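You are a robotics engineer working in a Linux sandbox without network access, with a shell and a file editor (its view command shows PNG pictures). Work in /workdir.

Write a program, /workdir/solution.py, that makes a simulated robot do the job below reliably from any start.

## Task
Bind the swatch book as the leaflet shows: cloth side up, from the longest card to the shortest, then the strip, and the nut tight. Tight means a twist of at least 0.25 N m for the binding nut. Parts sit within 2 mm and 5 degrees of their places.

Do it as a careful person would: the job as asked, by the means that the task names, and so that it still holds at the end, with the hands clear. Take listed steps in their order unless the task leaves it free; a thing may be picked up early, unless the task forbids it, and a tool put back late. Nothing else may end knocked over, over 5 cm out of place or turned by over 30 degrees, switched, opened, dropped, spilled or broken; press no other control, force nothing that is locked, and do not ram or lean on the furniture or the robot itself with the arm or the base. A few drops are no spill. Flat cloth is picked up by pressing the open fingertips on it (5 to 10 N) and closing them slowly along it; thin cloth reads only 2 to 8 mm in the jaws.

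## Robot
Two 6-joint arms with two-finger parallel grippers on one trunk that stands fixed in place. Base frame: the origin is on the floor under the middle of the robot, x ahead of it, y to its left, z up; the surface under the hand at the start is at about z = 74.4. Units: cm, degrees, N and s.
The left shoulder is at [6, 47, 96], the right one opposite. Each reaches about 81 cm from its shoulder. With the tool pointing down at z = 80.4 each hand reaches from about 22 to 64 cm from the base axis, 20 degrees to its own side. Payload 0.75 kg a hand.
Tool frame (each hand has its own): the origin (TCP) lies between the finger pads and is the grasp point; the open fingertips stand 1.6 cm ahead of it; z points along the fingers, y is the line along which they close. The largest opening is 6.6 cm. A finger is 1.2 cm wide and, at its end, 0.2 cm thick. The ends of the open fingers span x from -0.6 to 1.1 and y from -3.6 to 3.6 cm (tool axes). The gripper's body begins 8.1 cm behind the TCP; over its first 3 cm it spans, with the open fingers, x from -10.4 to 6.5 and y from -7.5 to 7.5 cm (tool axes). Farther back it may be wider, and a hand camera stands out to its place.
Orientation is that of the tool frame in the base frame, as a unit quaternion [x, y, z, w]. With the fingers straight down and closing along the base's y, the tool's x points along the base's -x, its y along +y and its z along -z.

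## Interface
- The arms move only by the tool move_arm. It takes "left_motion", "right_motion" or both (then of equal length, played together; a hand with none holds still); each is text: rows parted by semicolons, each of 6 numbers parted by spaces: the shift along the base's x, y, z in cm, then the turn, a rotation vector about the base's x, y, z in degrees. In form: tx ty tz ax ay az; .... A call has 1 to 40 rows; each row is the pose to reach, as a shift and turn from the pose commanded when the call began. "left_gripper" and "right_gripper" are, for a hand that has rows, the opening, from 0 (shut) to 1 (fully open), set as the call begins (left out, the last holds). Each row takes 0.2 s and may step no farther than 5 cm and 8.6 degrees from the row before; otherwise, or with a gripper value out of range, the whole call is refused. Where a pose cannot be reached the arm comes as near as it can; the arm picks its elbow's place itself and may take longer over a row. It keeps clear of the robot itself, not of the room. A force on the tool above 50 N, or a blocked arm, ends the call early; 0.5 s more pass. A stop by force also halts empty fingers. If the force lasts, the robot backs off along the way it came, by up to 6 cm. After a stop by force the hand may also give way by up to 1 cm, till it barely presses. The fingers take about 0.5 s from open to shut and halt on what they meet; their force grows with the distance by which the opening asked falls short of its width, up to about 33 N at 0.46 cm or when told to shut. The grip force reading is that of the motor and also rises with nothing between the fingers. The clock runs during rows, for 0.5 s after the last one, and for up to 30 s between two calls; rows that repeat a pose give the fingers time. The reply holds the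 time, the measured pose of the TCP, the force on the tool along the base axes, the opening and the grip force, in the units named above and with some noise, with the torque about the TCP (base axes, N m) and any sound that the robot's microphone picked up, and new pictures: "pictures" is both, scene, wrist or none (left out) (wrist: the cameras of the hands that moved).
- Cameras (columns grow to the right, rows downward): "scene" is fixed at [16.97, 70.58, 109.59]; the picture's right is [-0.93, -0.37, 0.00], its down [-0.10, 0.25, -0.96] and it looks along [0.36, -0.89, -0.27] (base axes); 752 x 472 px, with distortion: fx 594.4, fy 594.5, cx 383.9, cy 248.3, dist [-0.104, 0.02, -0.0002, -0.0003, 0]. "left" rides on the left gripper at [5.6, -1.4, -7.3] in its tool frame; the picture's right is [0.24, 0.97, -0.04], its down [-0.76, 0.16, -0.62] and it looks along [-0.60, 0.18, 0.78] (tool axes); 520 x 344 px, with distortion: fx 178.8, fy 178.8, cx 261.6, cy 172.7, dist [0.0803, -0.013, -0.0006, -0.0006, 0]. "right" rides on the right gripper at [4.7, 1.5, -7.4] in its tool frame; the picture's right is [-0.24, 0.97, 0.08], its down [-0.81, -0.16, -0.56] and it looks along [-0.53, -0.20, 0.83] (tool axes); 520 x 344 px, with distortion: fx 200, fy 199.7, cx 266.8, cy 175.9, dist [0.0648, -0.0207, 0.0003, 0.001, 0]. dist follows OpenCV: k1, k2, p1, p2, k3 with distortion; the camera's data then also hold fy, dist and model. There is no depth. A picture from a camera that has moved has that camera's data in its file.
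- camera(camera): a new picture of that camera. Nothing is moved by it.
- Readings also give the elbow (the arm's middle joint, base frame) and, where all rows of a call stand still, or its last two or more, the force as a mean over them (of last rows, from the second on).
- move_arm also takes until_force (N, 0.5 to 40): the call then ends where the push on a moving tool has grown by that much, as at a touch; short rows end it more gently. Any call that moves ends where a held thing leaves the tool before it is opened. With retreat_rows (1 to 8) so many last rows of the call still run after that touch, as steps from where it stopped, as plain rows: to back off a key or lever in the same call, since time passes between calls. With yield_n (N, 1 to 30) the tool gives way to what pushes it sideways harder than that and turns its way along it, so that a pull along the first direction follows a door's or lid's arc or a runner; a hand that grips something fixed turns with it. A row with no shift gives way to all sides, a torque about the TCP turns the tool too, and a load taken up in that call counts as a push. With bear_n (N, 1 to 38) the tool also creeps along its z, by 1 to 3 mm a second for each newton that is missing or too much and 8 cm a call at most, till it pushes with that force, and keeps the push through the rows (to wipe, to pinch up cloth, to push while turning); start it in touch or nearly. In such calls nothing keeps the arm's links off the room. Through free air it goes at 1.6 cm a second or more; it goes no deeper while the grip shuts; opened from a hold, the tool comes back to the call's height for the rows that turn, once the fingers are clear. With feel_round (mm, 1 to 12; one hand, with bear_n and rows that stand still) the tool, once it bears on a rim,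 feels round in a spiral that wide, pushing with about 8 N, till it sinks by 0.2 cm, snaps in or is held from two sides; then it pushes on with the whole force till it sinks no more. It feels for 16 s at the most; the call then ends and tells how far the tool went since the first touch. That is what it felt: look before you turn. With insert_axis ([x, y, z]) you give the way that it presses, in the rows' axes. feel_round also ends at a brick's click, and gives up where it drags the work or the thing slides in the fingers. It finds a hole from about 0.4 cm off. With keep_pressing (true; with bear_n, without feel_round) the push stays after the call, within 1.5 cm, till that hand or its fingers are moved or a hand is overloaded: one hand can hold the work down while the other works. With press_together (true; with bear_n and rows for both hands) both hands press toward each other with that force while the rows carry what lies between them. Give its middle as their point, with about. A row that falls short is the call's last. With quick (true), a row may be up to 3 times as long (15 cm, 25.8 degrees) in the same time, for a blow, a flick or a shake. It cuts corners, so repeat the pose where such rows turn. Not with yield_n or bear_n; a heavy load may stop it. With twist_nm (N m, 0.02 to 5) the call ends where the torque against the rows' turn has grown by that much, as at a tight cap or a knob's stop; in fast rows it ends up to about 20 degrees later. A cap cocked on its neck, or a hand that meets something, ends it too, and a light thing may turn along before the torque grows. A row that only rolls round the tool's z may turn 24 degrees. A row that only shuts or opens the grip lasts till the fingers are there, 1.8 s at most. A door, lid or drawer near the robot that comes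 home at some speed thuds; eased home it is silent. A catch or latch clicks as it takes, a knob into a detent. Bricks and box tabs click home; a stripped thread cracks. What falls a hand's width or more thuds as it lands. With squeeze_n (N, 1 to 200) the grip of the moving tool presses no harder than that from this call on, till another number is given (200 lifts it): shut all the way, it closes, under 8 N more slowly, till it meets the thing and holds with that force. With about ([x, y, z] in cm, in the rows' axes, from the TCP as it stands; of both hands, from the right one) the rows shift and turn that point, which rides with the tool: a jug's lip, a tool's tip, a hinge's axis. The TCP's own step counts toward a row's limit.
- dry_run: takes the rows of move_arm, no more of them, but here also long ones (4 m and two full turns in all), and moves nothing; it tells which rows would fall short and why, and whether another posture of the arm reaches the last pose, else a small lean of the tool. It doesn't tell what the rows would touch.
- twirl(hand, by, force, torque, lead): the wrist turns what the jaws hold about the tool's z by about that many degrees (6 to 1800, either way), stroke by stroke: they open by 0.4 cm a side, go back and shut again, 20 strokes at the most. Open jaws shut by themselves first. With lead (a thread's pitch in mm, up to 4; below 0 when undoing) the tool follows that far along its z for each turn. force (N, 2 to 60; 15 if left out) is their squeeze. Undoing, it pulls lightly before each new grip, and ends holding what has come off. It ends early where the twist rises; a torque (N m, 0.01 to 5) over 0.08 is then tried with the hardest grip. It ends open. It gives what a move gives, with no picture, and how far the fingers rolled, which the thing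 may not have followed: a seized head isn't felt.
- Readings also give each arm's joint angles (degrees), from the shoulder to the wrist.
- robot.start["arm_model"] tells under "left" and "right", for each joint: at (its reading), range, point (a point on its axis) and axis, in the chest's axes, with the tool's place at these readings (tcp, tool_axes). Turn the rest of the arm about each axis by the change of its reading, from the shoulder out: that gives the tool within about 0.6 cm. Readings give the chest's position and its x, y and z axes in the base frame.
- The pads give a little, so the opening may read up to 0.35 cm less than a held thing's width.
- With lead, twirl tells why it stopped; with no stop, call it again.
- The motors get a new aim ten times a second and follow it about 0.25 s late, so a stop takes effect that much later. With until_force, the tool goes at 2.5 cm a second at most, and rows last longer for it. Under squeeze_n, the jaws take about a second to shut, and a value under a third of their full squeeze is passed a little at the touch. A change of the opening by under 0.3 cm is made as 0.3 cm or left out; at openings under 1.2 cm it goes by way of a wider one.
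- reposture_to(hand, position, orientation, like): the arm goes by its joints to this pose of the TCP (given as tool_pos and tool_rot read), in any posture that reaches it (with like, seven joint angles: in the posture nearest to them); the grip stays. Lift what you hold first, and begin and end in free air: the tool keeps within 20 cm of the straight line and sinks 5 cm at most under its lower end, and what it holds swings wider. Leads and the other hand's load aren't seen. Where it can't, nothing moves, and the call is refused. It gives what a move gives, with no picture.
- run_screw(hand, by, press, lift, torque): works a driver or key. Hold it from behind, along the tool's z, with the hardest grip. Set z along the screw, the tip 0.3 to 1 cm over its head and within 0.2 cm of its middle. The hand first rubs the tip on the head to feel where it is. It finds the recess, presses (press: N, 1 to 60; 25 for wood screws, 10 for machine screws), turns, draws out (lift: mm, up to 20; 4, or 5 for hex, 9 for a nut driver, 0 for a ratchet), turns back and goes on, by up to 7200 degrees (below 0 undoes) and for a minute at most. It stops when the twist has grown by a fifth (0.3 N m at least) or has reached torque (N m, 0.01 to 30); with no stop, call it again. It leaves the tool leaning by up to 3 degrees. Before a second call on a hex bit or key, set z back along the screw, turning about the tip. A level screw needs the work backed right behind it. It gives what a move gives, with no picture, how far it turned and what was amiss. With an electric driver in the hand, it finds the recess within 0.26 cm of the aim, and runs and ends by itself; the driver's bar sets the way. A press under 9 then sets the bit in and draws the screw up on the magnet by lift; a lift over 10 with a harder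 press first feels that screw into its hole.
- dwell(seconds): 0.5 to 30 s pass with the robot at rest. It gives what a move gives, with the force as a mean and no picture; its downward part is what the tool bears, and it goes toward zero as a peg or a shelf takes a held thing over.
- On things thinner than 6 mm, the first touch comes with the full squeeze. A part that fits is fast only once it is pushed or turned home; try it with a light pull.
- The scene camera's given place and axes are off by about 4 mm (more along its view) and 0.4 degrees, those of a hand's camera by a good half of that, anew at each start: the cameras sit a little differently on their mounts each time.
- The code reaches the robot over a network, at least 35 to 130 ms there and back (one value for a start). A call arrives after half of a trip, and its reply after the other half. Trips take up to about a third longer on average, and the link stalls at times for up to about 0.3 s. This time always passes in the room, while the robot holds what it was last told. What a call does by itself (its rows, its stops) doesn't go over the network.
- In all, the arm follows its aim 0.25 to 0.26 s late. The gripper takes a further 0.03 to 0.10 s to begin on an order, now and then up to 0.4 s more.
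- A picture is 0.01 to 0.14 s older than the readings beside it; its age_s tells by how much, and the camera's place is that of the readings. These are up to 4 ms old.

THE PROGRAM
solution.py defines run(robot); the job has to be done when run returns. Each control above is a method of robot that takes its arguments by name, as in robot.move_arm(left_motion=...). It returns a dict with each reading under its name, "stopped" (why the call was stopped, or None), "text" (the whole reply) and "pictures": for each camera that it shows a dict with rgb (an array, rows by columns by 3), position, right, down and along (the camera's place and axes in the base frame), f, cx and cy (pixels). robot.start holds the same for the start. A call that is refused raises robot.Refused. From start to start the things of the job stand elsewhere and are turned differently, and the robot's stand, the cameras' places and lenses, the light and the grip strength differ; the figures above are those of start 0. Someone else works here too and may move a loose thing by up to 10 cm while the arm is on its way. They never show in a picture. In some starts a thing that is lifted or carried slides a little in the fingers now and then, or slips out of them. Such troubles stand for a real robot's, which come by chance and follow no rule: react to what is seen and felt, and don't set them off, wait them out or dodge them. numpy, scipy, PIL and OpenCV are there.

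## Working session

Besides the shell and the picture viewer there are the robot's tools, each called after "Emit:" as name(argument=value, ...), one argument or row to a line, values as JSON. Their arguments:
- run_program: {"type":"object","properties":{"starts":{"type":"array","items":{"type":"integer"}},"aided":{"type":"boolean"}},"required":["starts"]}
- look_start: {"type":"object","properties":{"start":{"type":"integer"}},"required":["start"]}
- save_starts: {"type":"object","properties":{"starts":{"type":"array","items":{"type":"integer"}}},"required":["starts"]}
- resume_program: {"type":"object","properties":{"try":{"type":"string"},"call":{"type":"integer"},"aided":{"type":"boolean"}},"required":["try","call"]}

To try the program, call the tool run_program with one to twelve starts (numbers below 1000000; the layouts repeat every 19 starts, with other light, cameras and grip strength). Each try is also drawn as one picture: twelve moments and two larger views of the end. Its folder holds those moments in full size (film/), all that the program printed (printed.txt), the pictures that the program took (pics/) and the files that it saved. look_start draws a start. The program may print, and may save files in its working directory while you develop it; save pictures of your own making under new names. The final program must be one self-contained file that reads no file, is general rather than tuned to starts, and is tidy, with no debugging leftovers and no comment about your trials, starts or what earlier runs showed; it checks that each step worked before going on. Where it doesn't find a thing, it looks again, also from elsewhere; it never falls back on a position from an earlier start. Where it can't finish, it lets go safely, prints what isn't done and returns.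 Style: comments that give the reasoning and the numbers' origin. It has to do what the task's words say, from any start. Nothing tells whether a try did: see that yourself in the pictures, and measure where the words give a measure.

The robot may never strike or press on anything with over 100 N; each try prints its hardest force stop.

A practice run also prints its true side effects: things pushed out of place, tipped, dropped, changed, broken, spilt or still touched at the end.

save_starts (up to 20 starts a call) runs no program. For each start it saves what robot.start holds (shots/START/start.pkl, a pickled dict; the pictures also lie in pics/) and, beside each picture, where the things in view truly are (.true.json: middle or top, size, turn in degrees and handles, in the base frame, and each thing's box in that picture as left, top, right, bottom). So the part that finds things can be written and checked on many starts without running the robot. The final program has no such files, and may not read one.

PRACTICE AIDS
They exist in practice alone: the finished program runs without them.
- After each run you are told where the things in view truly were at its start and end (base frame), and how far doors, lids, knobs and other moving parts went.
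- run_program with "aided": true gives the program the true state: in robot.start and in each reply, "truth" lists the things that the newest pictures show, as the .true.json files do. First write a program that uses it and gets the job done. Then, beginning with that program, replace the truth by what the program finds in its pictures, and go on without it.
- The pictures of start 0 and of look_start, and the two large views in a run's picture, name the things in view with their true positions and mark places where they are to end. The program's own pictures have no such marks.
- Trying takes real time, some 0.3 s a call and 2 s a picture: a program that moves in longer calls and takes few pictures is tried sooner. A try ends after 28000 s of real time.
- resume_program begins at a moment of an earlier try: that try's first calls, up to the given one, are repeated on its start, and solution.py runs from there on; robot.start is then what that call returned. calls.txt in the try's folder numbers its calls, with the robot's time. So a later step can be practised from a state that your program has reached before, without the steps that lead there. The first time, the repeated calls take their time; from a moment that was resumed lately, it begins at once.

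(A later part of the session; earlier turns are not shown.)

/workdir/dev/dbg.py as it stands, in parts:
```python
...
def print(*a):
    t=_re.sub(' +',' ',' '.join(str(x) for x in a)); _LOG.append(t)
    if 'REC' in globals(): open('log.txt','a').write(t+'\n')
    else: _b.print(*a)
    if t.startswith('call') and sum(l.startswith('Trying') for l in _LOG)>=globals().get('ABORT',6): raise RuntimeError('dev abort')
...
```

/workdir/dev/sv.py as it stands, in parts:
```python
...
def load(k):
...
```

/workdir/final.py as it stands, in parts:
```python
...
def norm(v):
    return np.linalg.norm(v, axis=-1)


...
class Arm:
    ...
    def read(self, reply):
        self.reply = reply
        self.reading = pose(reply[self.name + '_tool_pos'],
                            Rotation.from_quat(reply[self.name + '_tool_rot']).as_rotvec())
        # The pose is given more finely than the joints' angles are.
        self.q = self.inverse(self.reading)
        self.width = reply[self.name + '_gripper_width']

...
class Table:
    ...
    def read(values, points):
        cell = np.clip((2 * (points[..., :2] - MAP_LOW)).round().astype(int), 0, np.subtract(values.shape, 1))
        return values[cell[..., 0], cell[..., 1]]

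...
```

```bash
cd /workdir
cat > dev/lat.py <<'E'
import numpy as np
D={103:([39.7,1.0],118,[39.5,.8],[38.6,.3],[33.6,-2.3],[33.5,-2.3]),
109:([35.5,-5.8],90,[35.1,-5.7],[34.0,-5.8],[27.8,-5.9],[27.8,-5.9]),
111:([35.2,1.8],67,[34.9,2.1],[34.0,2.4],[28.9,4.5],[28.8,4.5]),
112:([41.7,2.7],105,[41.4,2.5],[40.3,2.3],[34.1,.7],[34.1,.7]),
113:([34.9,-3.1],66,[34.6,-2.7],[33.6,-2.3],[27.8,.1],[27.8,.1]),
114:([46.7,-.4],85,[46.3,-.4],[45.3,-.3],[39.2,.2],[39.2,.2]),
115:([37.9,-3.5],105,[37.6,-3.8],[36.7,-4.0],[31,-5.2],[31,-5.3]),
116:([41.6,8.5],69,[41.3,8.7],[40.3,9.1],[35,11.1],[34.9,11.1]),
117:([42.1,3.0],125,[41.9,2.6],[41.1,1.9],[35.8,-1.3],[35.8,-1.4]),
118:([33.1,-4.1],-1,[33,-3.8],[33.1,-2.9],[33.2,2.8],[33.2,2.8]),
119:([36.6,-7.7],-6,[36.8,-7.4],[36.8,-6.3],[37.4,0],[37.4,0]),
120:([43.1,-4.2],74,[42.8,-3.9],[41.7,-3.6],[35.7,-2.1],[35.6,-2.1])}
for k,(b,t,g,c,s,n) in D.items():
    b,g,c,n=map(np.array,(b,g,c,n)); u=(b-n)/np.linalg.norm(b-n); v=np.array([-u[1],u[0]])
    print(k,'green %.2f cream %.2f'%((g-b)@v,(c-b)@v), 'along %.2f'%((g-b)@u))
E
python dev/lat.py; ls runs/*/log.pkl | tail -30; cat start0/pics/000_scene.true.json 2>/dev/null | head -c 1500; ls start0/pics shots | head -30
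```

```text
103 green -0.08 cream -0.10 along -0.27
109 green 0.11 cream 0.02 along -0.40
111 green 0.16 cream 0.09 along -0.39
112 green -0.12 cream -0.03 along -0.34
113 green 0.24 cream 0.20 along -0.44
114 green -0.03 cream -0.01 along -0.40
115 green -0.21 cream -0.18 along -0.37
116 green 0.08 cream 0.09 along -0.35
117 green -0.21 cream -0.33 along -0.39
118 green -0.10 cream -0.02 along -0.30
119 green 0.17 cream 0.05 along -0.32
120 green 0.21 cream 0.20 along -0.37
runs/038_start75/log.pkl
runs/038_start76/log.pkl
runs/038_start78/log.pkl
runs/038_start79/log.pkl
runs/043_start72/log.pkl
runs/043_start75/log.pkl
runs/043_start80/log.pkl
runs/043_start81/log.pkl
runs/044_start81/log.pkl
runs/044_start84/log.pkl
runs/047_start92/log.pkl
runs/047_start93/log.pkl
runs/052_start103/log.pkl
runs/053_start100/log.pkl
runs/054_start58/log.pkl
runs/054_start66/log.pkl
runs/054_start70/log.pkl
runs/054_start74/log.pkl
runs/055_start62/log.pkl
runs/055_start70/log.pkl
runs/055_start74/log.pkl
runs/055_start77/log.pkl
runs/056_start62/log.pkl
runs/056_start70/log.pkl
runs/056_start74/log.pkl
runs/056_start77/log.pkl
runs/059_start105/log.pkl
runs/060_start108/log.pkl
runs/061_start108/log.pkl
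runs/062_start103/log.pkl
shots:
0
1
10
100
103
105
106
108
109
11
110
12
13
14
15
16
17
18
2
3
4
5
6
7
8
89
9
94
95
```

```bash
cd /workdir && cat src/p4.py && sed -n 84,133p src/p6.py && sed -n 240,299p src/p6.py
```

```text
# ---------------------------------------------------------------------------------------------------------------------
# Measuring the parts by their edges

# An edge point is a row: place (3), direction (3), outward normal (3) and the mix of colour channels (3) that gets
# brighter along the normal. Green and blue set white off from every cloth; all zero stands for any change of colour.
WHITER, BRIGHTER, ANY = np.array([0, .5, .5]), np.ones(3) / 3, np.zeros(3)
TABLE_GREY = 170  # the brightness that the table is scaled to, which leaves room for white
GLARE = .02  # blur shifts an edge by about this much toward its darker side
GLANCING = .35  # the sine of the flattest view that still shows the nut's hole
FOUND = .36  # the least share of a part's edges that shows it is there; clutter alone gives up to about 0.25
LYING = [.5, .5, .03, .004, .004, .05]  # the spread of a part that may have slid on the table, but not tipped
SCATTER = np.random.default_rng(0).normal(0, 1.7, (2500, 6))  # poses to be tried, in spreads; a few pixels apart


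def line(a, b, normal, mix, step=.25):
    a, b = np.array(a, float), np.array(b, float)
    count = max(3, int(norm(b - a) / step))
    return np.c_[np.linspace(a, b, count + 2)[1:-1], np.tile(np.r_[unit(b - a), normal, mix], (count, 1))]


def circle(centre, radius, mix, count=12):
    angles = np.arange(count) * 2 * np.pi / count
    out = np.c_[np.cos(angles), np.sin(angles), 0 * angles]
    return np.c_[centre + radius * out, np.cross([0, 0, 1], out), out, np.tile(mix, (count, 1))]


def rectangle(back, front, half, mix):
    return np.r_[line([front, -half, 0], [front, half, 0], [1, 0, 0], mix),
                 line([back, -half, 0], [back, half, 0], [-1, 0, 0], mix),
                 line([back, half, 0], [front, half, 0], [0, 1, 0], mix),
                 line([back, -half, 0], [front, -half, 0], [0, -1, 0], mix)]


def silhouette(edges, eye, depth):
    """Where a side face is in view, the outline runs along its lower edge."""
    facing = ((eye - edges[:, :3]) * edges[:, 6:9]).sum(1) > 0
    edges[facing, 2] -= depth
    return edges


def nut_outline(eye):
    """A nut that has fallen may be seen from any side. From beside it, the wheel's flanks and the collar show too."""
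    slope, side = unit(eye + [0, 0, NUT_MIDDLE])[2], unit(np.cross([0, 0, 1], eye))
    depth = np.copysign(NUT_WHEEL, slope)
    edges = [silhouette(circle([0, 0, depth / 2 - NUT_MIDDLE], NUT_RADIUS - GLARE, ANY, 36), eye, depth)]
    if abs(slope) < .6:
        edges += [line(NUT_RADIUS * out, NUT_RADIUS * out - [0, 0, 2 * NUT_MIDDLE], out, ANY) for out in (side, -side)]
    if abs(slope) < GLANCING:
        collar = circle([0, 0, -THICK['nut']], COLLAR, ANY, 24)
        edges.append(collar[collar[:, 6:9] @ unit(eye) * np.sign(slope) > .2])
    return np.concatenate(edges)


def steepness(change, mix):
    return np.where(mix.any(-1), (change * mix).sum(-1), norm(change) / np.sqrt(3))


def find_edges(view, T, edges, radius):
    """Search `radius` pixels across each edge point for a near and steep change of colour.

    Returns the points' places, the pixels per cm of their shift, their misses in pixels, and weights.
    """
    places = apply(T, edges[:, :3])
    if not len(edges):
        return places, places, places[:, 0], places[:, 0]
    pixels = view.project(places)
    slope = np.stack([(view.project(places + .01 * e) - pixels) / .01 for e in np.eye(3)], 1)
    along = unit(np.einsum('ni,nij->nj', edges[:, 3:6] @ T[:3, :3].T, slope))
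    across = along[:, ::-1] * [1, -1]
    across *= np.sign(np.einsum('ni,nij,nj->n', edges[:, 6:9] @ T[:3, :3].T, slope, across))[:, None]
    steps = np.arange(-radius - 1, radius + 1.01, .5)
    probes = pixels[:, None] + steps[:, None] * across[:, None]
    profile = sum(cv2.remap(view.smooth, (probes + s * along[:, None]).astype(np.float32), None, cv2.INTER_CUBIC,
                            borderMode=cv2.BORDER_REPLICATE) for s in (-.7, .7)) / 2
    rise = steepness(profile[:, 2:] - profile[:, :-2], edges[:, None, 9:])
    peak = (rise[:, 1:-1] >= rise[:, 2:]) & (rise[:, 1:-1] > rise[:, :-2])
    merit = np.sqrt(np.maximum(peak * rise[:, 1:-1], 0)) * np.exp(-.5 * (steps[2:-2] / radius) ** 2)
    k, n = merit.argmax(1), np.arange(len(places))
    # A parabola through three samples places the edge between them. A rise under 1.5 grey levels is grain.
    before, top, after = rise[n, k], rise[n, k + 1], rise[n, k + 2]
    miss = steps[k + 2] + np.clip(.25 * (before - after) / np.minimum(before - 2 * top + after, -1e-6), -.5, .5)
    weight = np.clip((top * peak[n, k] - 1.5) / 6, 0, 1)
    return places, np.einsum('nij,nj->ni', slope, across), miss, weight


def fit(T, model, views, spread, radii=(6, 4, 3, 2, 2), anchor=None):
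    """Move a body's pose till its edges lie on the pictures' edges.

    `spread` tells how far it may plausibly shift (3), turn (3) and grow (1), in the axes of `anchor`.
    Each of the `radii` is one round of search and robust least squares.
    Returns the pose, the growth, and the share of the visible edge points that were found.
    """
    anchor = level(T) if anchor is None else anchor
    start, x, prior = inv(anchor) @ T, np.zeros(7), 1 / np.square(spread)
    for radius in radii:
        rows, misses, weights, crosswise = [], [], [], []
        for view in views:
            edges = model(apply(inv(T), view.eye))
            edges[:, :3] *= 1 + x[6]
            edges = edges[view.sees(apply(T, edges[:, :3]))]
            places, slope, miss, weight = find_edges(view, T, edges, radius)
            local = slope @ anchor[:3, :3]
            rows.append(np.c_[local, np.cross(apply(inv(anchor), places) - x[:3], local),
                              ((places - T[:3, 3]) * slope).sum(1)])
            misses.append(miss)
            weights.append(weight)
            crosswise.append(np.abs(edges[:, 6]) > .7)
        A, miss, weight, cross = map(np.concatenate, (rows, misses, weights, crosswise))
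        step = np.zeros(7)
        for soft in (radius, radius / 2, radius / 4):
            w = weight / (1 + ((miss - A @ step) / soft) ** 2) / radius
            step = np.linalg.solve(A.T @ (A * w[:, None]) + np.diag(prior), A.T @ (miss * w) - prior * x)
        x += step
        T = anchor @ pose(x[:3], x[3:6]) @ start
    # A long part that has slid along itself still shows its sides, so its few cross edges count as much as they do.
    found = weight * (np.abs(miss - A @ step) < 1.)
    share = np.sqrt(np.prod([(found[group].sum() + 1) / (group.sum() + 2) for group in (cross, ~cross)]))
    return T, x[6], share * min(len(found) / 20, 1)  # a few points prove little


def likely_moves(part, T, views, spread, anchor, count=5):
    """Of the SCATTER of the anchor, those few distinct poses that put the part's edges on the most contrast."""
    moved = np.tile(np.eye(4), (len(SCATTER), 1, 1))
    moved[:, :3, 3] = SCATTER[:, :3] * spread[:3]
    moved[:, :3, :3] = Rotation.from_rotvec(SCATTER[:, 3:] * spread[3:]).as_matrix()
    moved = anchor @ moved
    poses, score = moved @ inv(anchor) @ T, np.zeros(len(moved))
    for view in views:
        edges = part.edges(apply(inv(T), view.eye))
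        edges = edges[view.sees(apply(T, edges[:, :3]))]
        if len(edges):
            places, _, normals, mix = np.split(edges[::len(edges) // 60 + 1], 4, axis=1)
            step = normals * norm(apply(T, places) - view.eye)[:, None] * 2.5 / view.focal[0]  # 2.5 pixels
            change = view.colours(apply(poses, places + step)) - view.colours(apply(poses, places - step))
            score += np.clip(steepness(change, mix) / 20, 0, 1).sum(1)
    corners = part.corners(poses)
    for _ in range(count):
        best = score.argmax()
        yield moved[best]
        score[norm(corners - corners[best]).mean(1) < .3] = -1


def refit(part, T, views, spread, anchor=None):
    """Fit a part near a pose, and from likely poses farther off unless nearly all its edges are found at once.

    Returns the best pose and its share of edges. The nearest fit is given up only for a clearly better one.
    """
    anchor = level(T) if anchor is None else anchor

    def fit_from(start):
        return fit(start @ inv(anchor) @ T, part.edges, views, spread + [1e-5], (5, 3, 2, 2), start)[::2]

    fits = [fit_from(anchor)]
    if fits[0][1] < .8:
        fits += map(fit_from, likely_moves(part, T, views, spread, anchor))
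    return max(fits, key=lambda f: f[1] + .06 * (f is fits[0]))


class Part:
    """A part of the book. Its frame T lies on its top face at the middle hole, with x toward the head."""

    def __init__(self, kind, scale, T, length=None):
        self.kind, self.scale, self.T = kind, scale, T
        self.length = length or {'back': BACK_LENGTH, 'strip': 2 * HEAD, 'nut': 2 * NUT_RADIUS}[kind]
        self.name = 'card %d' % (CARD_LENGTHS.index(length) + 1) if kind == 'card' else kind
        self.held = None  # its pose in the tool frame, while it is in a hand
        self.snags = []  # for each failure to take it, the places where the fingers were
        self.layers = []  # for the back: the parts that are on it
        self.height = 0.  # of its top over the back's, in the bound book
        self.colour, self.under = None, None  # its colour, and that of what it lies on in the bound book
        self.pale = False  # for a card: whether its cloth is nearly as white as its head

    def outline(self, eye):
        """The edges, but for the holes, as seen from a point of the part's frame."""
        eye = eye / self.scale
        if self.kind == 'back':
            edges = silhouette(rectangle(BACK_HEAD - BACK_LENGTH, BACK_HEAD, BACK_HALF, BRIGHTER), eye, THICK['back'])
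        elif self.kind == 'nut':
            edges = nut_outline(eye)
        elif self.kind == 'strip':
            edges = silhouette(rectangle(GLARE - HEAD, HEAD - GLARE, HALF - GLARE, ANY), eye, THICK['strip'])
        else:
            tail, half = HEAD - self.length, HALF - RIM
            edges = silhouette(rectangle(tail - GLARE, HEAD + GLARE, HALF + GLARE, -WHITER), eye, THICK['card'] / 2)
            # In the hand's shadow the white head may be darker than what lies behind it. So may a pale cloth, whose
            # border hardly shows on the white card.
            edges[self.pale | (edges[:, 0] > CLOTH), 9:] = ANY
            if not self.pale:
                edges = np.r_[edges, line([CLOTH, -half, 0], [CLOTH, half, 0], [1, 0, 0], WHITER),
                              line([tail + .5, half, 0], [CLOTH, half, 0], [0, 1, 0], WHITER),
                              line([tail + .5, -half, 0], [CLOTH, -half, 0], [0, -1, 0], WHITER)]
        edges[:, :3] *= self.scale
        return edges

    def edges(self, eye):
        """All edges in view. The back's include those of the layers on it, which hide one another."""
        edges = self.outline(eye)
        for layer in self.layers:
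            rays = (eye - edges[:, :3]) / (eye[2] - edges[:, 2:3])
            crossings = [edges[:, :3] + share * (layer.height - edges[:, 2:3]) * rays for share in (0, .5, 1)]
            own = layer.outline(eye - [0, 0, layer.height])
            own[:, 2] += layer.height
            edges = np.r_[edges[layer.gap(crossings, np.eye(4)).min(0) > .1], own]
        holes = {'back': [], 'nut': HOLES[:1] if abs(unit(eye)[2]) > GLANCING else []}.get(self.kind, HOLES)
        z = (-.1 if eye[2] > 0 else .1 - self.thick) * (self.kind == 'nut')  # the nut's is countersunk at both ends
        for y, radius in holes:
            edges = np.r_[edges, circle([0, y * self.scale, z], radius * self.scale, BRIGHTER)]
        return edges

    @property
    def stack(self):
        return sum(layer.thick for layer in self.layers)

    @property
    def thick(self):
        return THICK[self.kind] * self.scale

    @property
    def half(self):
        return {'back': BACK_HALF, 'nut': NUT_RADIUS}.get(self.kind, HALF) * self.scale

    @property
    def head(self):
        return {'back': BACK_HEAD, 'nut': NUT_RADIUS}.get(self.kind, HEAD) * self.scale

    @property
    def tail(self):
        return self.head - self.length * self.scale

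    def gap(self, points, T=None):
        """How far points lie outside the outline, seen from above."""
        local = apply(inv(level(self.T if T is None else T)), points)
        return np.max([local[..., 0] - self.head, self.tail - local[..., 0], np.abs(local[..., 1]) - self.half], 0)

    def corners(self, T=None):
        box = [[x, y, z] for x in (self.head, self.tail) for y in (self.half, -self.half) for z in (0, -self.thick)]
        return apply(self.T if T is None else T, box)


def find_fingers(arm, views):
    """Find how the camera truly sits in the hand: in the mean of many pictures only the open fingers stay sharp."""
    # Three edges of an open fingertip, as the camera sees it: from, to and outward normal (tool axes).
    outline = (([.79, 3.31, 1.58], [-.2, 3.32, 1.58], [0, -1, 0]), ([-.2, 3.32, 1.58], [-.47, 3.32, 0], [0, -1, 0]),
               ([.79, 3.31, 1.58], [1, 3.9, .6], [1, 0, 1]))
    edges = np.concatenate([line(a * m, b * m, n * m, BRIGHTER, .15)
                            for m in np.array([[1, 1, 1], [1, -1, 1]]) for a, b, n in outline])
    mean = copy.copy(views[0])
    mean.smooth, mean.free = np.mean([v.smooth for v in views], 0), np.ones_like(mean.free)
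    T = fit(mean.tool, lambda eye: edges.copy(), [mean], [1, 1, 1] + [1e-5] * 4, (14, 10, 6, 4, 2, 2), mean.tool)[0]
    arm.errors[6:9] -= apply(inv(mean.tool), T[:3, 3])


def grasp(part, back=0., lean=0., turn=0., skew=0.):
    """The tool's pose in the part's frame: `back` behind the holes, leaning, turned, and skewed toward one finger.

    The back is taken by its post, above the pins, and the others by their edges. The fingertips reach `bite` past the
    middle of what they hold: with strip and nut so little that they stay off the table, also when leaning.
    """
    if part.kind == 'back':
        height, bite = (POST_HEIGHT - .9) * part.scale, .8
    elif part.kind == 'card':
        height, bite = -part.thick / 2, .55
    elif part.kind == 'nut':
        height, bite = -NUT_MIDDLE * part.scale, .55 - .5 * abs(np.sin(lean))
    else:
        height, bite = -part.thick / 2, part.thick / 2 - .1 - .5 * abs(np.sin(lean))
    bite += part.half * abs(np.sin(skew)) / 2  # half of what the higher finger loses
    return (at(-back, 0, height, turn) @ pose(turn=(skew, 0, 0)) @ pitch(lean) @ FLIP
            @ at(-PAD / 2 if part.kind == 'nut' else -PAD, 0, bite - TIP))


def span(part, G):
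    """The part's width between the fingers, and the opening to come down with."""
    if part.kind == 'back':
        return POST_WIDTH * part.scale, 1.9
    width = 2 * (part.half if abs(G[1, 1]) > .7 else part.head)
    return width, min(width + 1.3, OPENING)


def fingertips(tool, opening):
    """The outer corners of both fingertips."""
    return apply(tool, [[x, side * (opening / 2 + .3), TIP] for x in (-.25, .8) for side in (1, -1)])


def tightness(room):
    """A cost of having less than 2 cm of room. The maps draw things up to 0.6 cm too large, so that much may lack."""
    return np.where(room > -.6, np.maximum(2 - room, 0) ** 2, np.inf)


def jostle(part, tips, others):
    """A cost of fingertips that come down close to other parts, or where they were stopped before."""
    gaps = [other.gap(tips) for other in others] + [norm(tips - point) - .6 for snag in part.snags for point in snag]
    return 3 * np.clip(.6 - np.array(gaps), 0, 1.5).max(-1).sum(0)


class Routes:
    """All ways to bring a part somewhere, directly or by laying it on the table and taking it anew.

    Costs are arrays by (place, arm, grasp).
    """
    print('way out', [(round(p[0], 1), p[1].name, p[3].round()) for p in sorted(plans, key=lambda p: p[0])[:2]])  #DBG
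    return min(plans, key=lambda plan: plan[0])[1:]


def seats(part, back):
    """The part's poses at the tip of the post, in the back's frame."""
    count = {'card': 1, 'strip': 2, 'nut': 12}[part.kind]
    return np.array([at(0, 0, POST_HEIGHT * back.scale + part.thick, 2 * np.pi * i / count) for i in range(count)])


def holds(back, places, helper, turner, table):
    """Poses of the shut fingertips on the tail of the longest card, and their costs by (place, pose).

    The hand leans away from the nut. It stands a little to that side of the tail which the nut's turning draws away.
    """
    options = np.array([at(-14.5 * back.scale, .3 - 1.5 * np.sin(yaw), THICK['card'], yaw) @ pitch(-lean * DEG)
                        @ at(yaw=turn) @ FLIP @ at(-PAD, 0, -TIP)
                        for yaw in np.arange(-105, 106, 15) * DEG for lean in (15, 25, 33) for turn in (0, np.pi)])
    tools = places[:, None] @ options
    # Seen from above, the two forearms stay 20 cm apart where they can; 15 is what wrists and hands need.
    shares = np.array([[.7], [.85], [1]])
    mine = helper.shoulder + shares * helper.wrist(tools)[:, :, None]
    other = turner.shoulder + shares * (places[:, None, None, :3, 3] - turner.shoulder)
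    apart = norm((mine[:, :, None] - other[:, :, :, None])[..., :2]).min((2, 3))
    sweep = norm(apply(options, HAND)[..., :2]).min(1) - RAIL
    room = np.minimum(apart / 2 - 8, sweep - 1.3)
    return options, helper.strain(tools) + table.crowding(tools, []) + tightness(room) + .2 * np.maximum(5 - room, 0)


def upright_strain(arm, places):
    return arm.strain(places[:, None] @ np.array([at(z=3, yaw=yaw) @ FLIP for yaw in (0, np.pi)])).min(1)


def screwing_cost(back, places, turner, helper, table):
    """Costs of tightening the nut at these places of the book."""
    cramp = 3 * np.maximum(PLATFORM[0] + RAIL - places[:, 0, 3], 0)
    return upright_strain(turner, places) + cramp + holds(back, places, helper, turner, table)[1].min(1)


def ending_costs(routes, back):
    """Costs of bringing a part onto the post, by (seat, arm, grasp). The nut is then turned on to its next seat."""
    costs = routes.effort(back.T @ at(z=back.stack - POST_HEIGHT * back.scale) @ seats(routes.part, back), [])
    return np.maximum(costs, np.roll(costs, 1, 0)) if routes.part.kind == 'nut' else costs


def work_place(back, loose, arms, table):
    """Where the back should lie so that the whole job costs least."""
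    own = Routes(back, loose, arms, table)
    routes = [Routes(part, [other for other in loose if other is not part], arms, table) for part in loose]
    places = np.r_[back.T[None], own.places]
    either = np.max([upright_strain(arm, places) for arm in arms], 0)
    fixed = (np.minimum(screwing_cost(back, places, *arms, table), screwing_cost(back, places, *arms[::-1], table))
             + np.r_[0, tightness(table.clearance(back, own.places, loose))])
    # Planning all routes is slow, so it is done only for the present place and the 30 that promise most.
    totals = {}
    for k in {0, *np.argsort(fixed + np.minimum(either, 4))[:30]}:
        moved = Part('back', back.scale, places[k])
        costs = [r.best(ending_costs(r, moved), [moved] + loose[i + 1:])[0] for i, r in enumerate(routes)]
        totals[k] = sum(costs) + fixed[k] + (k and own.best(own.effort(places[k][None], []), loose)[0] + REGRASP)
    return places[min(totals, key=totals.get)]
```

```bash
cd /workdir && cat dev/mk.sh; ls dev | tr '\n' ' '; sed -n 1,200p dev/dbg.py 2>/dev/null; cat dev/rec.py
```

```text
cd /workdir; cat src/p*.py dev/dbg.py "$@" dev/rec.py > solution.py
a10.py a11.py a12.py a13.py a14.py a15.py a16.py a17.py a18.py a19.py a20.py a21.py a22.py a23.py a3.py a40.py a41.py a42.py a43.py a44.py a45.py a5.py a50.py a51.py a52.py a53.py a54.py a55.py a56.py a57.py a5b.py a6.py a60.py a61.py a62.py a63.py a64.py a65.py a65b.py a66.py a67.py a7.py a70.py a71.py a72.py a73.py a74.py a75.py a76.py a77.py a78.py a79.py a8.py a80.py a81.py a82.py a83.py a84.py a85.py a9.py an.py b1.py b2.py b3.py b4.py b5.py b6.py base0.py d001.jpg d002.jpg d003.jpg dbg.py e0.py e1.py e10.py e11.py e12.py e13.py e14.py e15.py e16.py e2.py e3.py e4.py e5.py e6.py e7.py e8.py e9.py ed.py ev.py final.sh kin0.py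 lat.py lay.py lg.py lg2.py m.py mk.sh mkx.py mont.py off.py old_refit.py p6_old.py pk.py pl.py plot.py pm.py pp.py rec.py res.py rp.py sl.sh st.py st014.py sum.sh sv.py t1.py t2.py t2b.py t3.py t_find.py t_loc.py t_mem.py t_plan.py t_right.py two.sh v0.py x1.py x2.py x3.py x4.py x5.py x6.py np.set_printoptions(precision=2, suppress=True, linewidth=200)
_N=[0]
def snap(tag,view,parts=(),S=2):
    im=cv2.resize(view.rgb,None,fx=S,fy=S,interpolation=cv2.INTER_CUBIC)
    for p in parts:
        X=apply(p.T,p.edges(apply(inv(p.T),view.eye))[:,:3]); uv=view.project(X)
        for u,ok in zip(((uv+.5)*S).astype(int),view.sees(X)):
            if 0<=u[0]<im.shape[1] and 0<=u[1]<im.shape[0]: im[u[1],u[0]]=(0,255,0) if ok else (255,0,255)
    _N[0]+=1; cv2.putText(im,'%d %s'%(_N[0],tag),(5,im.shape[0]-10),0,.9,(255,255,0),2); cv2.imwrite('d%03d.jpg'%_N[0],im[...,::-1],[1,93])
def six(T): return np.r_[T[:3,3],rotvec(T)/DEG]
def truth_parts(T):
    out={}; LEN=dict(green=16.5,cream=14.5,red=12.5,grey=10.5,purple=8.5,black=6.5)
    s=[t['size'][1]/18.4 for t in T if t['name']=='swatch book back'][0]
    for t in T:
        k=t['name'].split()[0]; c=t['centre']; M=at(*c,(t['yaw']+90)*DEG)
        if t['name']=='swatch book back': out['back']=Part('back',s,M@at(s*7.3,0,-1.7*s),18.4)
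        elif k in LEN and 'swatch' in t['name']: out[k]=Part('card',s,M@at(s*(LEN[k]/2-1.3),0,.15),LEN[k])
        elif t['name']=='binding strip': out['strip']=Part('strip',s,M@at(0,0,.4*s),2.6)
        elif t['name']=='binding nut': out['nut']=Part('nut',s,M@at(0,0,.7*s),2.5)
    return out
def tell(robot,*names):
    for n,kw,r in robot.log[::-1]:
        if r.get('truth'):
            print('   truth',[(t['name'][:11],t['centre'],t['yaw'],t['tilt']) for t in r['truth'] if any(k in t['name'] for k in names)]); return

import builtins as _b, re as _re
_LOG=[]
def print(*a):
    t=_re.sub(' +',' ',' '.join(str(x) for x in a)); _LOG.append(t)
    if 'REC' in globals(): open('log.txt','a').write(t+'\n')
    else: _b.print(*a)
    if t.startswith('call') and sum(l.startswith('Trying') for l in _LOG)>=globals().get('ABORT',6): raise RuntimeError('dev abort')
def nut_angle(robot):
    for n,kw,r in robot.log[::-1]:
        T={t['name']:t for t in r.get('truth',[])} if r['pictures'] else {}
        if 'binding nut' in T and 'swatch book back' in T: return 'angle before %d'%((T['swatch book back']['yaw']-T['binding nut']['yaw'])%360)
def verdict(rec):
    T={}
    for n,kw,r in rec.log:
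        for t in r.get('truth',[]): T[t['name']]=t
    o=''
    if T:
        P=truth_parts(list(T.values())); b=P.pop('back'); h=0
        for k in ('green','cream','red','grey','purple','black','strip','nut'):
            h+=P[k].thick; d=(inv(b.T)@P[k].T)[:3,3]-[0,0,h]
            if norm(d)>.25: o+=' %s OFF %s'%(k,d.round(1) if norm(d)<3 else '')
    _b.print('VERDICT',o or 'ok',[l[14:60] for l in _LOG if l.startswith('Trying')][:5],[l[:110] for l in _LOG if l.startswith(('Stopped','The swatch'))])

def compare(job,part):
    T={t['name']:t for n,kw,r in job.robot.log for t in r.get('truth',[])}
    if not T: return
    P={p.name:p for p in truth_parts(list(T.values())).values()}
    print('   true',(inv(P['back'].T)@P[part.name].T)[:3,3],'seen',(inv(job.back.T)@part.T)[:3,3],'book',(job.back.T-P['back'].T)[:3,3])
# ---- dev recorder (not part of the final program)
import pickle as _pk
class Rec:
    def __init__(s, robot):
        s._r = robot; s.log = [('start', {}, robot.start)]; s.start = robot.start; s.Refused = robot.Refused
    def __getattr__(s, name):
        f = getattr(s._r, name)
        def g(**kw):
            r = f(**kw)
            s.log.append((name, kw, r))
            return r
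        return g
    def save(s):
        with open('log.pkl', 'wb') as fh: _pk.dump(s.log, fh)
_run0 = run
def run(robot):
    rec = Rec(robot)
    globals()['REC'] = rec
    try:
        _run0(rec)
    except Exception:
        import traceback; _b.print(traceback.format_exc()[-600:])
    finally:
        verdict(rec)
        if any(l.startswith(('Trying', 'Stopped')) for l in _LOG): rec.save()
```

```bash
cd /workdir && cat src/p1.py src/p3.py; python - <<'E'
import json,glob
f=sorted(glob.glob('shots/0/pics/*.true.json'))
print(f); print(open(f[0]).read()[:1500])
E
```

```text
"""Bind the swatch book: six cards from the longest to the shortest, then the strip, then the nut, tight.

The holes leave about a millimetre round the post, while the arms' readings are off by millimetres and degrees. So:
1. Both hands photograph the table. The errors of the joints' readings are fitted so that these pictures agree.
2. The parts are found by their holes and measured by fitting their outlines to the pictures' edges.
3. The hands must thread nearly upright, which they can't do everywhere. A planner picks a place for the back, and for
   each part a hand, a grasp and, where need be, a stop on the table to take it anew.
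4. Each part is measured in the hand together with the book, threaded, let go, and checked in new pictures.
5. One hand pins the book while the other runs the nut down. The wrist's torque tells when it is tight.
A step that fails frees the hand, looks for what may have moved, and is tried again.

Units are cm, radians, N and N m. Poses are 4 x 4 transforms, in the base frame unless said otherwise.
"""
import copy
from contextlib import suppress
from itertools import cycle, product

import cv2
import numpy as np
from scipy.optimize import least_squares
from scipy.spatial.transform import Rotation

DEG = np.pi / 180

# The hand in its tool frame, from the robot's description and its pictures.
OPENING = 6.6  # the largest opening
TIP = 1.6  # how far the fingertips stand ahead of the TCP
PAD = .3  # the middle of the pads, which span x from -0.2 to 0.8
RAIL = 7.9  # the radius that the fingers' rail sweeps when the hand rolls
# Corners of one finger with its knuckle, with y counted from its inner face.
FINGER = np.array([[.6, 0, 1.6], [.6, .3, 1.6], [-.6, 0, 1.6], [-.6, .3, 1.6], [1.1, 2.2, -2.2], [1.3, 3.6, -3],
                   [1.3, 4.2, -4.3], [1.3, 3.5, -5.5], [-1.3, 4.2, -4.3], [-1.3, 3.5, -5.5], [1.3, 0, -6],
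                   [-1.6, 0, -6], [-1.6, 0, -7.5], [1, 0, -7.5], [0, 3, -7.5]])
# Outermost points of the hand: knuckles, rail, motor block, camera and wrist.
HAND = np.array([[x, side * y, z] for side in (1, -1) for x, y, z in (
    (0, 5.5, -2.2), (0, 7.5, -4.3), (-2.5, 7.5, -7), (2.5, 7.5, -7), (-10.4, 2, -8.5), (-7, 2, -8.5),
    (-10.4, 2, -13.5), (6.5, 2, -6.5), (5, 2.5, -14), (0, 5.5, -14))])

# The room. The table's height is the description's and only a first guess; the cameras tell the true one.
TABLE_GUESS = 74.4
REST = 1.5  # about how high the cards lie on their rests
MAP_LOW, MAP_HIGH = np.array([8, -65]), np.array([88, 65])  # the corners of all that the arms can reach ahead
PLATFORM = np.array([19, 84.5])  # front and top (x, z) of the robot's own platform, and the 1 cm that the arm keeps off

# The kit at scale 1, measured in pictures. All its parts are larger or smaller alike; the back tells the scale.
CARD_LENGTHS = (16.5, 14.5, 12.5, 10.5, 8.5, 6.5)
THICK = {'back': .4, 'card': .3, 'strip': .8, 'nut': 1.4}
HEAD, HALF = 1.3, 2.8  # cards and strip: from the holes to the near end, and half the width
CLOTH, RIM = -1.35, .15  # where the cloth begins behind the holes, and the white rim beside it
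HOLES = ((0, .33), (1.9, .23), (-1.9, .23))  # y and radius
BACK_HEAD, BACK_LENGTH, BACK_HALF = 1.9, 18.4, 3.4
POST_HEIGHT, POST_WIDTH, PIN_HEIGHT = 3.8, .55, 2.6  # the threaded post and the two pins beside it
NUT_RADIUS, NUT_WHEEL, NUT_MIDDLE = 1.22, .88, .54  # the knurled wheel's radius, height and middle below the top
COLLAR = .68  # the radius of the collar under the wheel
CATCH, PITCH = .45, .1  # how far the nut slides down the post before the thread takes it, and its way for each turn
ORDER = ['card %d' % (i + 1) for i in range(len(CARD_LENGTHS))] + ['strip', 'nut']


class Failed(Exception):
    """A step that did not work and may be tried again."""


class Lost(Failed):
    """A part that is not seen where it should be."""

    def __init__(self, part):
        super().__init__('the %s is not where it was' % part.name)


class Hopeless(Exception):
    """A reason to give up."""


# ---------------------------------------------------------------------------------------------------------------------
# Poses

def pose(shift=(0, 0, 0), turn=(0, 0, 0)):
    """The transform of a shift and a rotation vector."""
    T = np.eye(4)
    T[:3, :3] = cv2.Rodrigues(np.array(turn, float))[0]
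    T[:3, 3] = shift
    return T


def at(x=0., y=0., z=0., yaw=0.):
    return pose((x, y, z), (0, 0, yaw))


def pitch(angle):
    return pose(turn=(0, angle, 0))


DOWN = pitch(np.pi)  # the fingers straight down, the camera toward -x
FLIP = pose(turn=(np.pi, 0, 0))  # the fingers straight down, the camera toward +x


def inv(T):
    return np.linalg.inv(T)


def apply(T, points):
    """Transform points. A stack of transforms gives a stack of point sets."""
    shift = T[..., None, :3, 3] if T.ndim > 2 else T[:3, 3]
    return np.asarray(points, float) @ T[..., :3, :3].swapaxes(-1, -2) + shift


def rotvec(T):
    return Rotation.from_matrix(T[:3, :3]).as_rotvec()


def yaw_of(T):
    return np.arctan2(-T[0, 1], T[1, 1])


def tilt_of(T):
    return np.arccos(np.clip(T[..., 2, 2], -1, 1))


def fallen(T):
    return tilt_of(T) > 60 * DEG


def level(T):
    return at(*T[:3, 3], yaw_of(T))


def squared(T):
    """A lying part's tilt is measured to about 3 degrees: less than 4 is taken as none."""
    return level(T) if tilt_of(T) < 4 * DEG else T


def wrap(angle):
    return (angle + np.pi) % (2 * np.pi) - np.pi


def norm(v):
    return np.linalg.norm(v, axis=-1)


def unit(v):
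    return v / (norm(v)[..., None] + 1e-9)


# ---------------------------------------------------------------------------------------------------------------------
# Pictures and calibration

MAP_RES = 8  # cells per cm of a picture drawn from above: about the cameras' detail at 25 cm
# How large the arms' errors may be, in the order of Arm.errors. The description puts the tool some millimetres and
# degrees off, which points to the wrist's joints. The camera's place in the hand is known by then, from the fingers.
ERROR_SPREAD = np.r_[np.array([1, 1, 1, 3, 2, 3]) * DEG, .03, .03, .03, .3, .3, .3]


def grid(low, high, z, res):
    x, y = np.meshgrid(np.arange(low[0], high[0], 1 / res), np.arange(low[1], high[1], 1 / res), indexing='ij')
    return np.dstack([x, y, np.full_like(x, z)])


class View:
    """A hand camera's picture, placed by the arm's calibration. `free` marks the pixels that nothing near hides."""

    def __init__(self, arm, picture):
        self.arm, self.q, self.rgb = arm, arm.q, picture['rgb']
        self.focal = np.array([picture['f'], picture['fy']])
        self.centre = np.array([picture['cx'], picture['cy']])
        self.dist = np.array(picture['dist'], float)
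        self.smooth = cv2.GaussianBlur(self.rgb.astype(np.float32), (0, 0), .7) * arm.balance
        self.free = np.pad(np.ones(np.subtract(self.rgb.shape[:2], 6), np.uint8), 3)
        self.place()
        for side in (-1, 1):
            self.hide(apply(self.tool, (FINGER + [0, arm.width / 2, 0]) * [1, side, 1]), 5)

    def place(self):
        self.tool = self.arm.true_pose(self.q)
        self.camera = self.tool @ at(*self.arm.errors[6:9]) @ self.arm.mount
        self.eye = self.camera[:3, 3]

    def hide(self, corners, margin):
        """Rule out what lies behind a convex body, and a margin of pixels round it."""
        points = np.concatenate([s * corners[:, None] + (1 - s) * corners for s in (0, .2, .35, .5)]).reshape(-1, 3)
        ahead = (points - self.eye) @ self.camera[:3, 2] > .3
        if ahead.any():
            hull = cv2.convexHull(self.project(points[ahead]).round().astype(np.int32))
            cv2.fillConvexPoly(self.free, hull, 0)
            cv2.polylines(self.free, [hull], True, 0, 2 * margin)

    def project(self, points):
        """OpenCV's lens model, capped so that points far outside the picture don't fold back into it."""
        local = (points - self.eye) @ self.camera[:3, :3]
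        x = local[..., :2] / np.maximum(local[..., 2:], .05)
        r2 = np.minimum((x * x).sum(-1, keepdims=True), 3.)
        k = self.dist
        skew = 2 * k[2:4] * x[..., :1] * x[..., 1:] + k[3:1:-1] * (r2 + 2 * x * x)
        return (x * (1 + k[0] * r2 + k[1] * r2 ** 2) + np.clip(skew, -.05, .05)) * self.focal + self.centre

    def sees(self, points):
        """Which points are in free view. The picture's corners, over 58 degrees off its axis, are left out."""
        pixel = np.clip(self.project(points), 0, np.subtract(self.free.shape[::-1], 1)).round().astype(int)
        return (self.free[pixel[..., 1], pixel[..., 0]] > 0) & (unit(points - self.eye) @ self.camera[:3, 2] > .53)

    def rays(self, pixels):
        """Directions of pixels in the camera's own axes."""
        K = np.array([[self.focal[0], 0, self.centre[0]], [0, self.focal[1], self.centre[1]], [0, 0, 1]])
        until = (cv2.TERM_CRITERIA_COUNT + cv2.TERM_CRITERIA_EPS, 30, 1e-6)
        x = cv2.undistortPointsIter(np.array(pixels, float).reshape(-1, 1, 2), K, self.dist, None, None, until)
        return unit(np.c_[x[:, 0], np.ones(len(x))])

    def colours(self, points):
        pixels = self.project(points).astype(np.float32)
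        found = cv2.remap(self.smooth, pixels.reshape(len(pixels), -1, 2), None, cv2.INTER_LINEAR,
                          borderMode=cv2.BORDER_REPLICATE)
        return found.reshape(points.shape)

    def from_above(self, z, slant):
        """The picture drawn onto the level z, out to `slant` times the camera's height: colours, validity, places."""
        radius = (self.eye[2] - z) * np.sqrt(slant ** 2 - 1)
        low = np.maximum(np.floor(self.eye[:2] - radius), MAP_LOW)
        high = np.minimum(np.ceil(self.eye[:2] + radius), MAP_HIGH)
        points = grid(low, high, z, MAP_RES)
        valid = self.sees(points) & (norm(points[..., :2] - self.eye[:2]) < radius)
        return self.colours(points), valid, points


def match_views(views, z):
    """Features seen twice, as rows (view, view, ray, ray). Drawn from above, all views look alike."""
    sift, features, rows = cv2.SIFT_create(contrastThreshold=.015), [], []
    for index, view in enumerate(views):
        image, valid, points = view.from_above(z, 2.6)
        keys, marks = sift.detectAndCompute(cv2.cvtColor(image, cv2.COLOR_RGB2GRAY).astype(np.uint8),
                                            cv2.erode(valid.astype(np.uint8), np.ones((7, 7))))
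        if len(keys) > 1:
            places = points[0, 0] + np.array([(k.pt[1], k.pt[0], 0) for k in keys]) / MAP_RES
            features.append((index, places, view.rays(view.project(places)), marks,
                             np.array([k.angle * DEG for k in keys]), np.array([k.size for k in keys])))
    for n, (i, places, rays, marks, angles, sizes) in enumerate(features):
        for j, places2, rays2, marks2, angles2, _ in features[:n]:
            gap = np.sqrt(np.abs((marks ** 2).sum(1)[:, None] + (marks2 ** 2).sum(1) - 2 * marks @ marks2.T))
            # Two cameras, each 6 degrees off, see a point 40 cm away up to 8 cm apart.
            gap[(norm(places[:, None] - places2) > 8) | (np.abs(wrap(angles[:, None] - angles2)) > 30 * DEG)] = 999
            best, ranked = gap.argmin(1), np.sort(gap, 1)
            # Lowe's ratio test. Blobs over 2 cm have no sharp place.
            clear = (ranked[:, 0] < 220) & (ranked[:, 0] < .75 * ranked[:, 1]) & (sizes < 2 * MAP_RES)
            rows += [(i, j, *rays[k], *rays2[best[k]]) for k in np.nonzero(clear)[0]]
    return np.array(rows)


def calibrate(arms, views, matches):
    """Find the arms' errors that make the rays of matched features meet. Returns the points where they do."""
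    i, j = matches[:, :2].T.astype(int)
    readings = np.array([v.arm.forward(v.q)[:3, 3] for v in views])
    spread, first = np.tile(ERROR_SPREAD, len(arms)), np.concatenate([arm.errors for arm in arms])
    focal = np.mean([v.focal for v in views])

    def rays(errors):
        for arm, values in zip(arms, errors.reshape(len(arms), -1)):
            arm.errors = values.copy()
        for view in views:
            view.place()
        T = np.array([v.camera for v in views])
        return (np.einsum('nij,nj->ni', T[i, :3, :3], matches[:, 2:5]), T[i, :3, 3],
                np.einsum('nij,nj->ni', T[j, :3, :3], matches[:, 5:8]), T[j, :3, 3] - T[i, :3, 3])

    def misses(x, soft):
        a, _, b, base = rays(first + x * spread)
        # Sampson's distance under Cauchy's loss, so that false matches count little.
        pixels = focal * (np.cross(a, b) * base).sum(1) / np.sqrt(norm(np.cross(a, base)) ** 2
                                                                  + norm(np.cross(b, base)) ** 2 + .1)
        # Rays alone would let the whole scene drift. On the whole the tool is where it is read, within 1 cm.
        off = np.array([v.tool[:3, 3] for v in views]) - readings
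        return np.r_[np.sign(pixels) * np.sqrt(np.log1p((pixels / soft) ** 2)), x, off.ravel()]

    x = np.zeros(len(spread))
    for soft in (8, 2, .7):
        x = least_squares(misses, x, args=(soft,), max_nfev=12).x
    a, eye, b, base = rays(first + x * spread)
    across = np.cross(a, b)
    meet = (norm(across) > .15) & (np.abs((unit(across) * base).sum(1)) < .25)
    depth = (np.cross(base, b) * across).sum(1) / (norm(across) ** 2 + 1e-9)
    return (eye + a * depth[:, None])[meet]
['shots/0/pics/000_left.true.json', 'shots/0/pics/000_right.true.json', 'shots/0/pics/000_scene.true.json']
{"time_s": 0.0, "things": [{"name": "swatch book back", "centre": [48.1, -1.4, 76.6], "size": [7.0, 19.0, 4.3], "yaw": -94.0, "tilt": 0, "foot_top_z": [74.4, 78.7], "box": [177, 101, 216, 180]}, {"name": "green satin swatch", "centre": [55.0, -11.3, 76.3], "size": [5.8, 17.0, 0.3], "yaw": -87.0, "tilt": 0, "foot_top_z": [76.1, 76.4], "box": [122, 132, 155, 143]}, {"name": "cream cotton swatch", "centre": [43.7, 16.6, 76.3], "size": [5.8, 15.0, 0.3], "yaw": 85.0, "tilt": 0, "foot_top_z": [76.1, 76.4], "box": [252, 112, 298, 171]}, {"name": "red satin swatch", "centre": [57.8, -19.5, 76.3], "size": [5.8, 12.9, 0.3], "yaw": 102.0, "tilt": 0, "foot_top_z": [76.1, 76.4], "box": [76, 146, 108, 153]}, {"name": "grey wool swatch", "centre": [43.6, -19.8, 76.3], "size": [5.8, 10.8, 0.3], "yaw": -87.0, "tilt": 0, "foot_top_z": [76.1, 76.4], "box": [45, 75, 114, 141]}, {"name": "purple lining swatch", "centre": [58.8, 16.5, 76.3], "size": [5.8, 8.8, 0.3], "yaw": -73.0, "tilt": 0, "foot_top_z": [76.1, 76.4], "box": [247, 177, 269, 201]}, {"name": "black crepe swatch", "centre": [41.1, -11.3, 76.3], "size": [5.8, 6.7, 0.3], "yaw": 97.0, "tilt": 0, "foot_top_z": [76.1, 76.4], "box": [109, 88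, 158, 128]}, {"name": "binding strip", "centre": [55.3, 7.7, 76.5], "size": [5.8, 2.7, 0.8], "yaw": -88.0, "tilt": 0, "foot_top_z": [76.1, 76.9], "box": [218, 172, 241, 183]}, {"name": "binding nut", "centre": [45.9, -27.9, 75.1], "size": [2.6, 2.6, 1.4], "yaw": -15.0, "tilt": 0, "foot_top_z": [74.4, 7
```

```bash
cd /workdir/dev && cat > c1.py <<'E'
import pickle,sys,numpy as np
for run in sys.argv[1:]:
    L=pickle.load(open('../runs/%s/log.pkl'%run,'rb'))
    print(run); last=None; rows=[]
    for i,(n,kw,r) in enumerate(L):
        if not r.get('pictures'): continue
        T={t['name'].split()[0] if 'binding' not in t['name'] else t['name'].split()[1]:t for t in r.get('truth',[])}
        if 'swatch' not in T or 'green' not in T: continue
        b=T['swatch']; a=np.radians(b['yaw']); v=np.array([np.cos(a),np.sin(a)])
        on=[k for k in ('green','cream','red','grey','purple','black','strip','nut') if k in T and np.linalg.norm(np.subtract(T[k]['centre'],b['centre'])[:2])<8.5 and abs(np.subtract(T[k]['centre'],b['centre'])[:2]@v)<.6 and T[k]['centre'][2]<b['centre'][2]+{'nut':2.8,'strip':.9}.get(k,.2)]
        if 'green' not in on or T['green']['centre'][2]>b['centre'][2]-1.2: continue
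        stage=len(on)+(9 if sum(k2.get('squeeze_n')==200 for _,k2,_ in L[:i])>0 else 0)+(10 if sum(k2.get('squeeze_n')==200 for _,k2,_ in L[:i])>14 else 0)
        rows.append((min(stage,9) if stage<17 else 10 if stage<20 else 11,[((T[k]['yaw']-b['yaw']+180)%360-180) if k in on else np.nan for k in ('green','cream','red')],[np.subtract(T[k]['centre'],b['centre'])[:2]@v if k in on else np.nan for k in ('green','cream','red')]))
    import warnings; warnings.simplefilter('ignore')
    for s in sorted({r[0] for r in rows}):
        R=[r for r in rows if r[0]==s]
        print('  stage',s,len(R),np.nanmean([r[1] for r in R],0).round(1),np.nanmean([r[2] for r in R],0).round(2))
    print('  last',np.nanmean([r[1] for r in rows[-4:]],0).round(1),np.nanmean([r[2] for r in rows[-4:]],0).round(2))
    del L
E
python c1.py 062_start103 060_start108 047_start92 047_start93 044_start84
```

```text
062_start103
  stage 1 9 [ 1. nan nan] [0.24  nan  nan]
  stage 2 9 [ 0.  1. nan] [0.1  0.08  nan]
  stage 3 9 [1. 2. 0.] [ 0.08 -0.   -0.07]
  stage 4 9 [1. 2. 0.] [ 0.11  0.1  -0.02]
  stage 5 9 [1.  1.9 0. ] [ 0.1   0.04 -0.1 ]
  stage 6 9 [1. 1. 0.] [0.15 0.09 0.04]
  stage 7 33 [1. 1. 0.] [ 0.16  0.1  -0.02]
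  stage 8 6 [ 0.2  0.8 -0.2] [ 0.13  0.08 -0.04]
  stage 10 14 [-0.9 -0.6 -0.9] [-0.11 -0.11 -0.13]
  stage 11 13 [-0.9 -0.9 -0.9] [-0.07 -0.07 -0.06]
  last [-1. -1. -1.] [-0.08 -0.1  -0.08]
060_start108
  stage 1 9 [ 0. nan nan] [0.1 nan nan]
  stage 2 11 [0.3 0.  nan] [0.04 0.    nan]
  stage 3 9 [0. 0. 0.] [ 0.11  0.15 -0.03]
  stage 4 11 [0. 0. 0.] [ 0.13  0.12 -0.04]
  stage 5 9 [1. 1. 0.] [0.1  0.11 0.01]
  stage 6 14 [0.1 0.1 0. ] [ 0.11  0.13 -0.04]
  stage 7 33 [0. 0. 0.] [ 0.1   0.13 -0.03]
  stage 8 5 [-0.2 -0.2 -0.4] [ 0.09  0.06 -0.08]
  stage 10 14 [-0.9 -0.9 -1.3] [-0.11 -0.08 -0.13]
  stage 11 15 [-1. -1. -1.] [-0.1  -0.09 -0.11]
  last [-1. -1. -1.] [-0.09 -0.09 -0.11]
047_start92
  stage 1 9 [ 1. nan nan] [0.16  nan  nan]
  stage 2 9 [0.1 0.1 nan] [ 0.08 -0.01   nan]
  stage 3 9 [1. 1. 0.] [ 0.07 -0.01 -0.05]
  stage 4 13 [0.2 0.2 0. ] [0.13 0.01 0.03]
  stage 5 9 [1. 1. 0.] [ 0.16 -0.01  0.05]
  stage 6 11 [1. 1. 0.] [ 0.07 -0.01 -0.05]
  stage 7 103 [1.  1.  0.9] [ 0.07 -0.04 -0.03]
  stage 8 17 [0.5 0.5 0.5] [ 0.09 -0.01 -0.01]
  stage 10 14 [1.3 1.2 1.2] [0.18 0.06 0.05]
  stage 11 19 [1.4 1.4 1.1] [0.15 0.11 0.08]
  last [2. 2. 1.] [0.13 0.09 0.05]
047_start93
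  stage 1 10 [0.1 nan nan] [0.1 nan nan]
  stage 2 9 [ 0.  2. nan] [0.09 0.31  nan]
  stage 3 11 [0.9 1.9 1. ] [-0.02  0.14  0.05]
  stage 4 15 [0. 2. 0.] [-0.    0.14  0.1 ]
  stage 5 11 [0. 2. 0.] [-0.    0.16  0.1 ]
  stage 6 9 [0. 2. 0.] [-0.    0.17  0.12]
  stage 7 37 [0. 2. 0.] [-0.    0.14  0.1 ]
  stage 8 6 [-0.2  0.8  0.8] [-0.07  0.12  0.04]
  stage 10 14 [-1.7 -1.7 -1.7] [-0.28 -0.15 -0.12]
  stage 11 6 [-1.7 -1.7 -1.7] [-0.28 -0.18 -0.14]
  last [-1.8 -1.8 -1.8] [-0.27 -0.17 -0.12]
044_start84
  stage 1 9 [ 0. nan nan] [-0.04   nan   nan]
  stage 2 11 [ 0.  -0.7  nan] [ 0.07 -0.03   nan]
  stage 3 9 [0. 0. 0.] [ 0.01 -0.01  0.01]
  stage 4 9 [0. 0. 0.] [ 0.09 -0.02  0.01]
  stage 5 11 [ 0.  -0.3  0. ] [ 0.02 -0.13 -0.07]
  stage 6 9 [ 0. -1.  0.] [0.02 0.02 0.05]
  stage 7 33 [ 0. -1.  0.] [ 0.02 -0.12 -0.02]
  stage 8 6 [-0.2 -0.2 -0.7] [ 0.01 -0.05 -0.05]
  stage 10 14 [-0.6 -0.6 -0.9] [-0.07 -0.1  -0.07]
  stage 11 7 [-0.6 -0.6 -0.6] [-0.07 -0.09 -0.08]
  last [-0.8 -0.8 -0.8] [-0.05 -0.08 -0.07]
```

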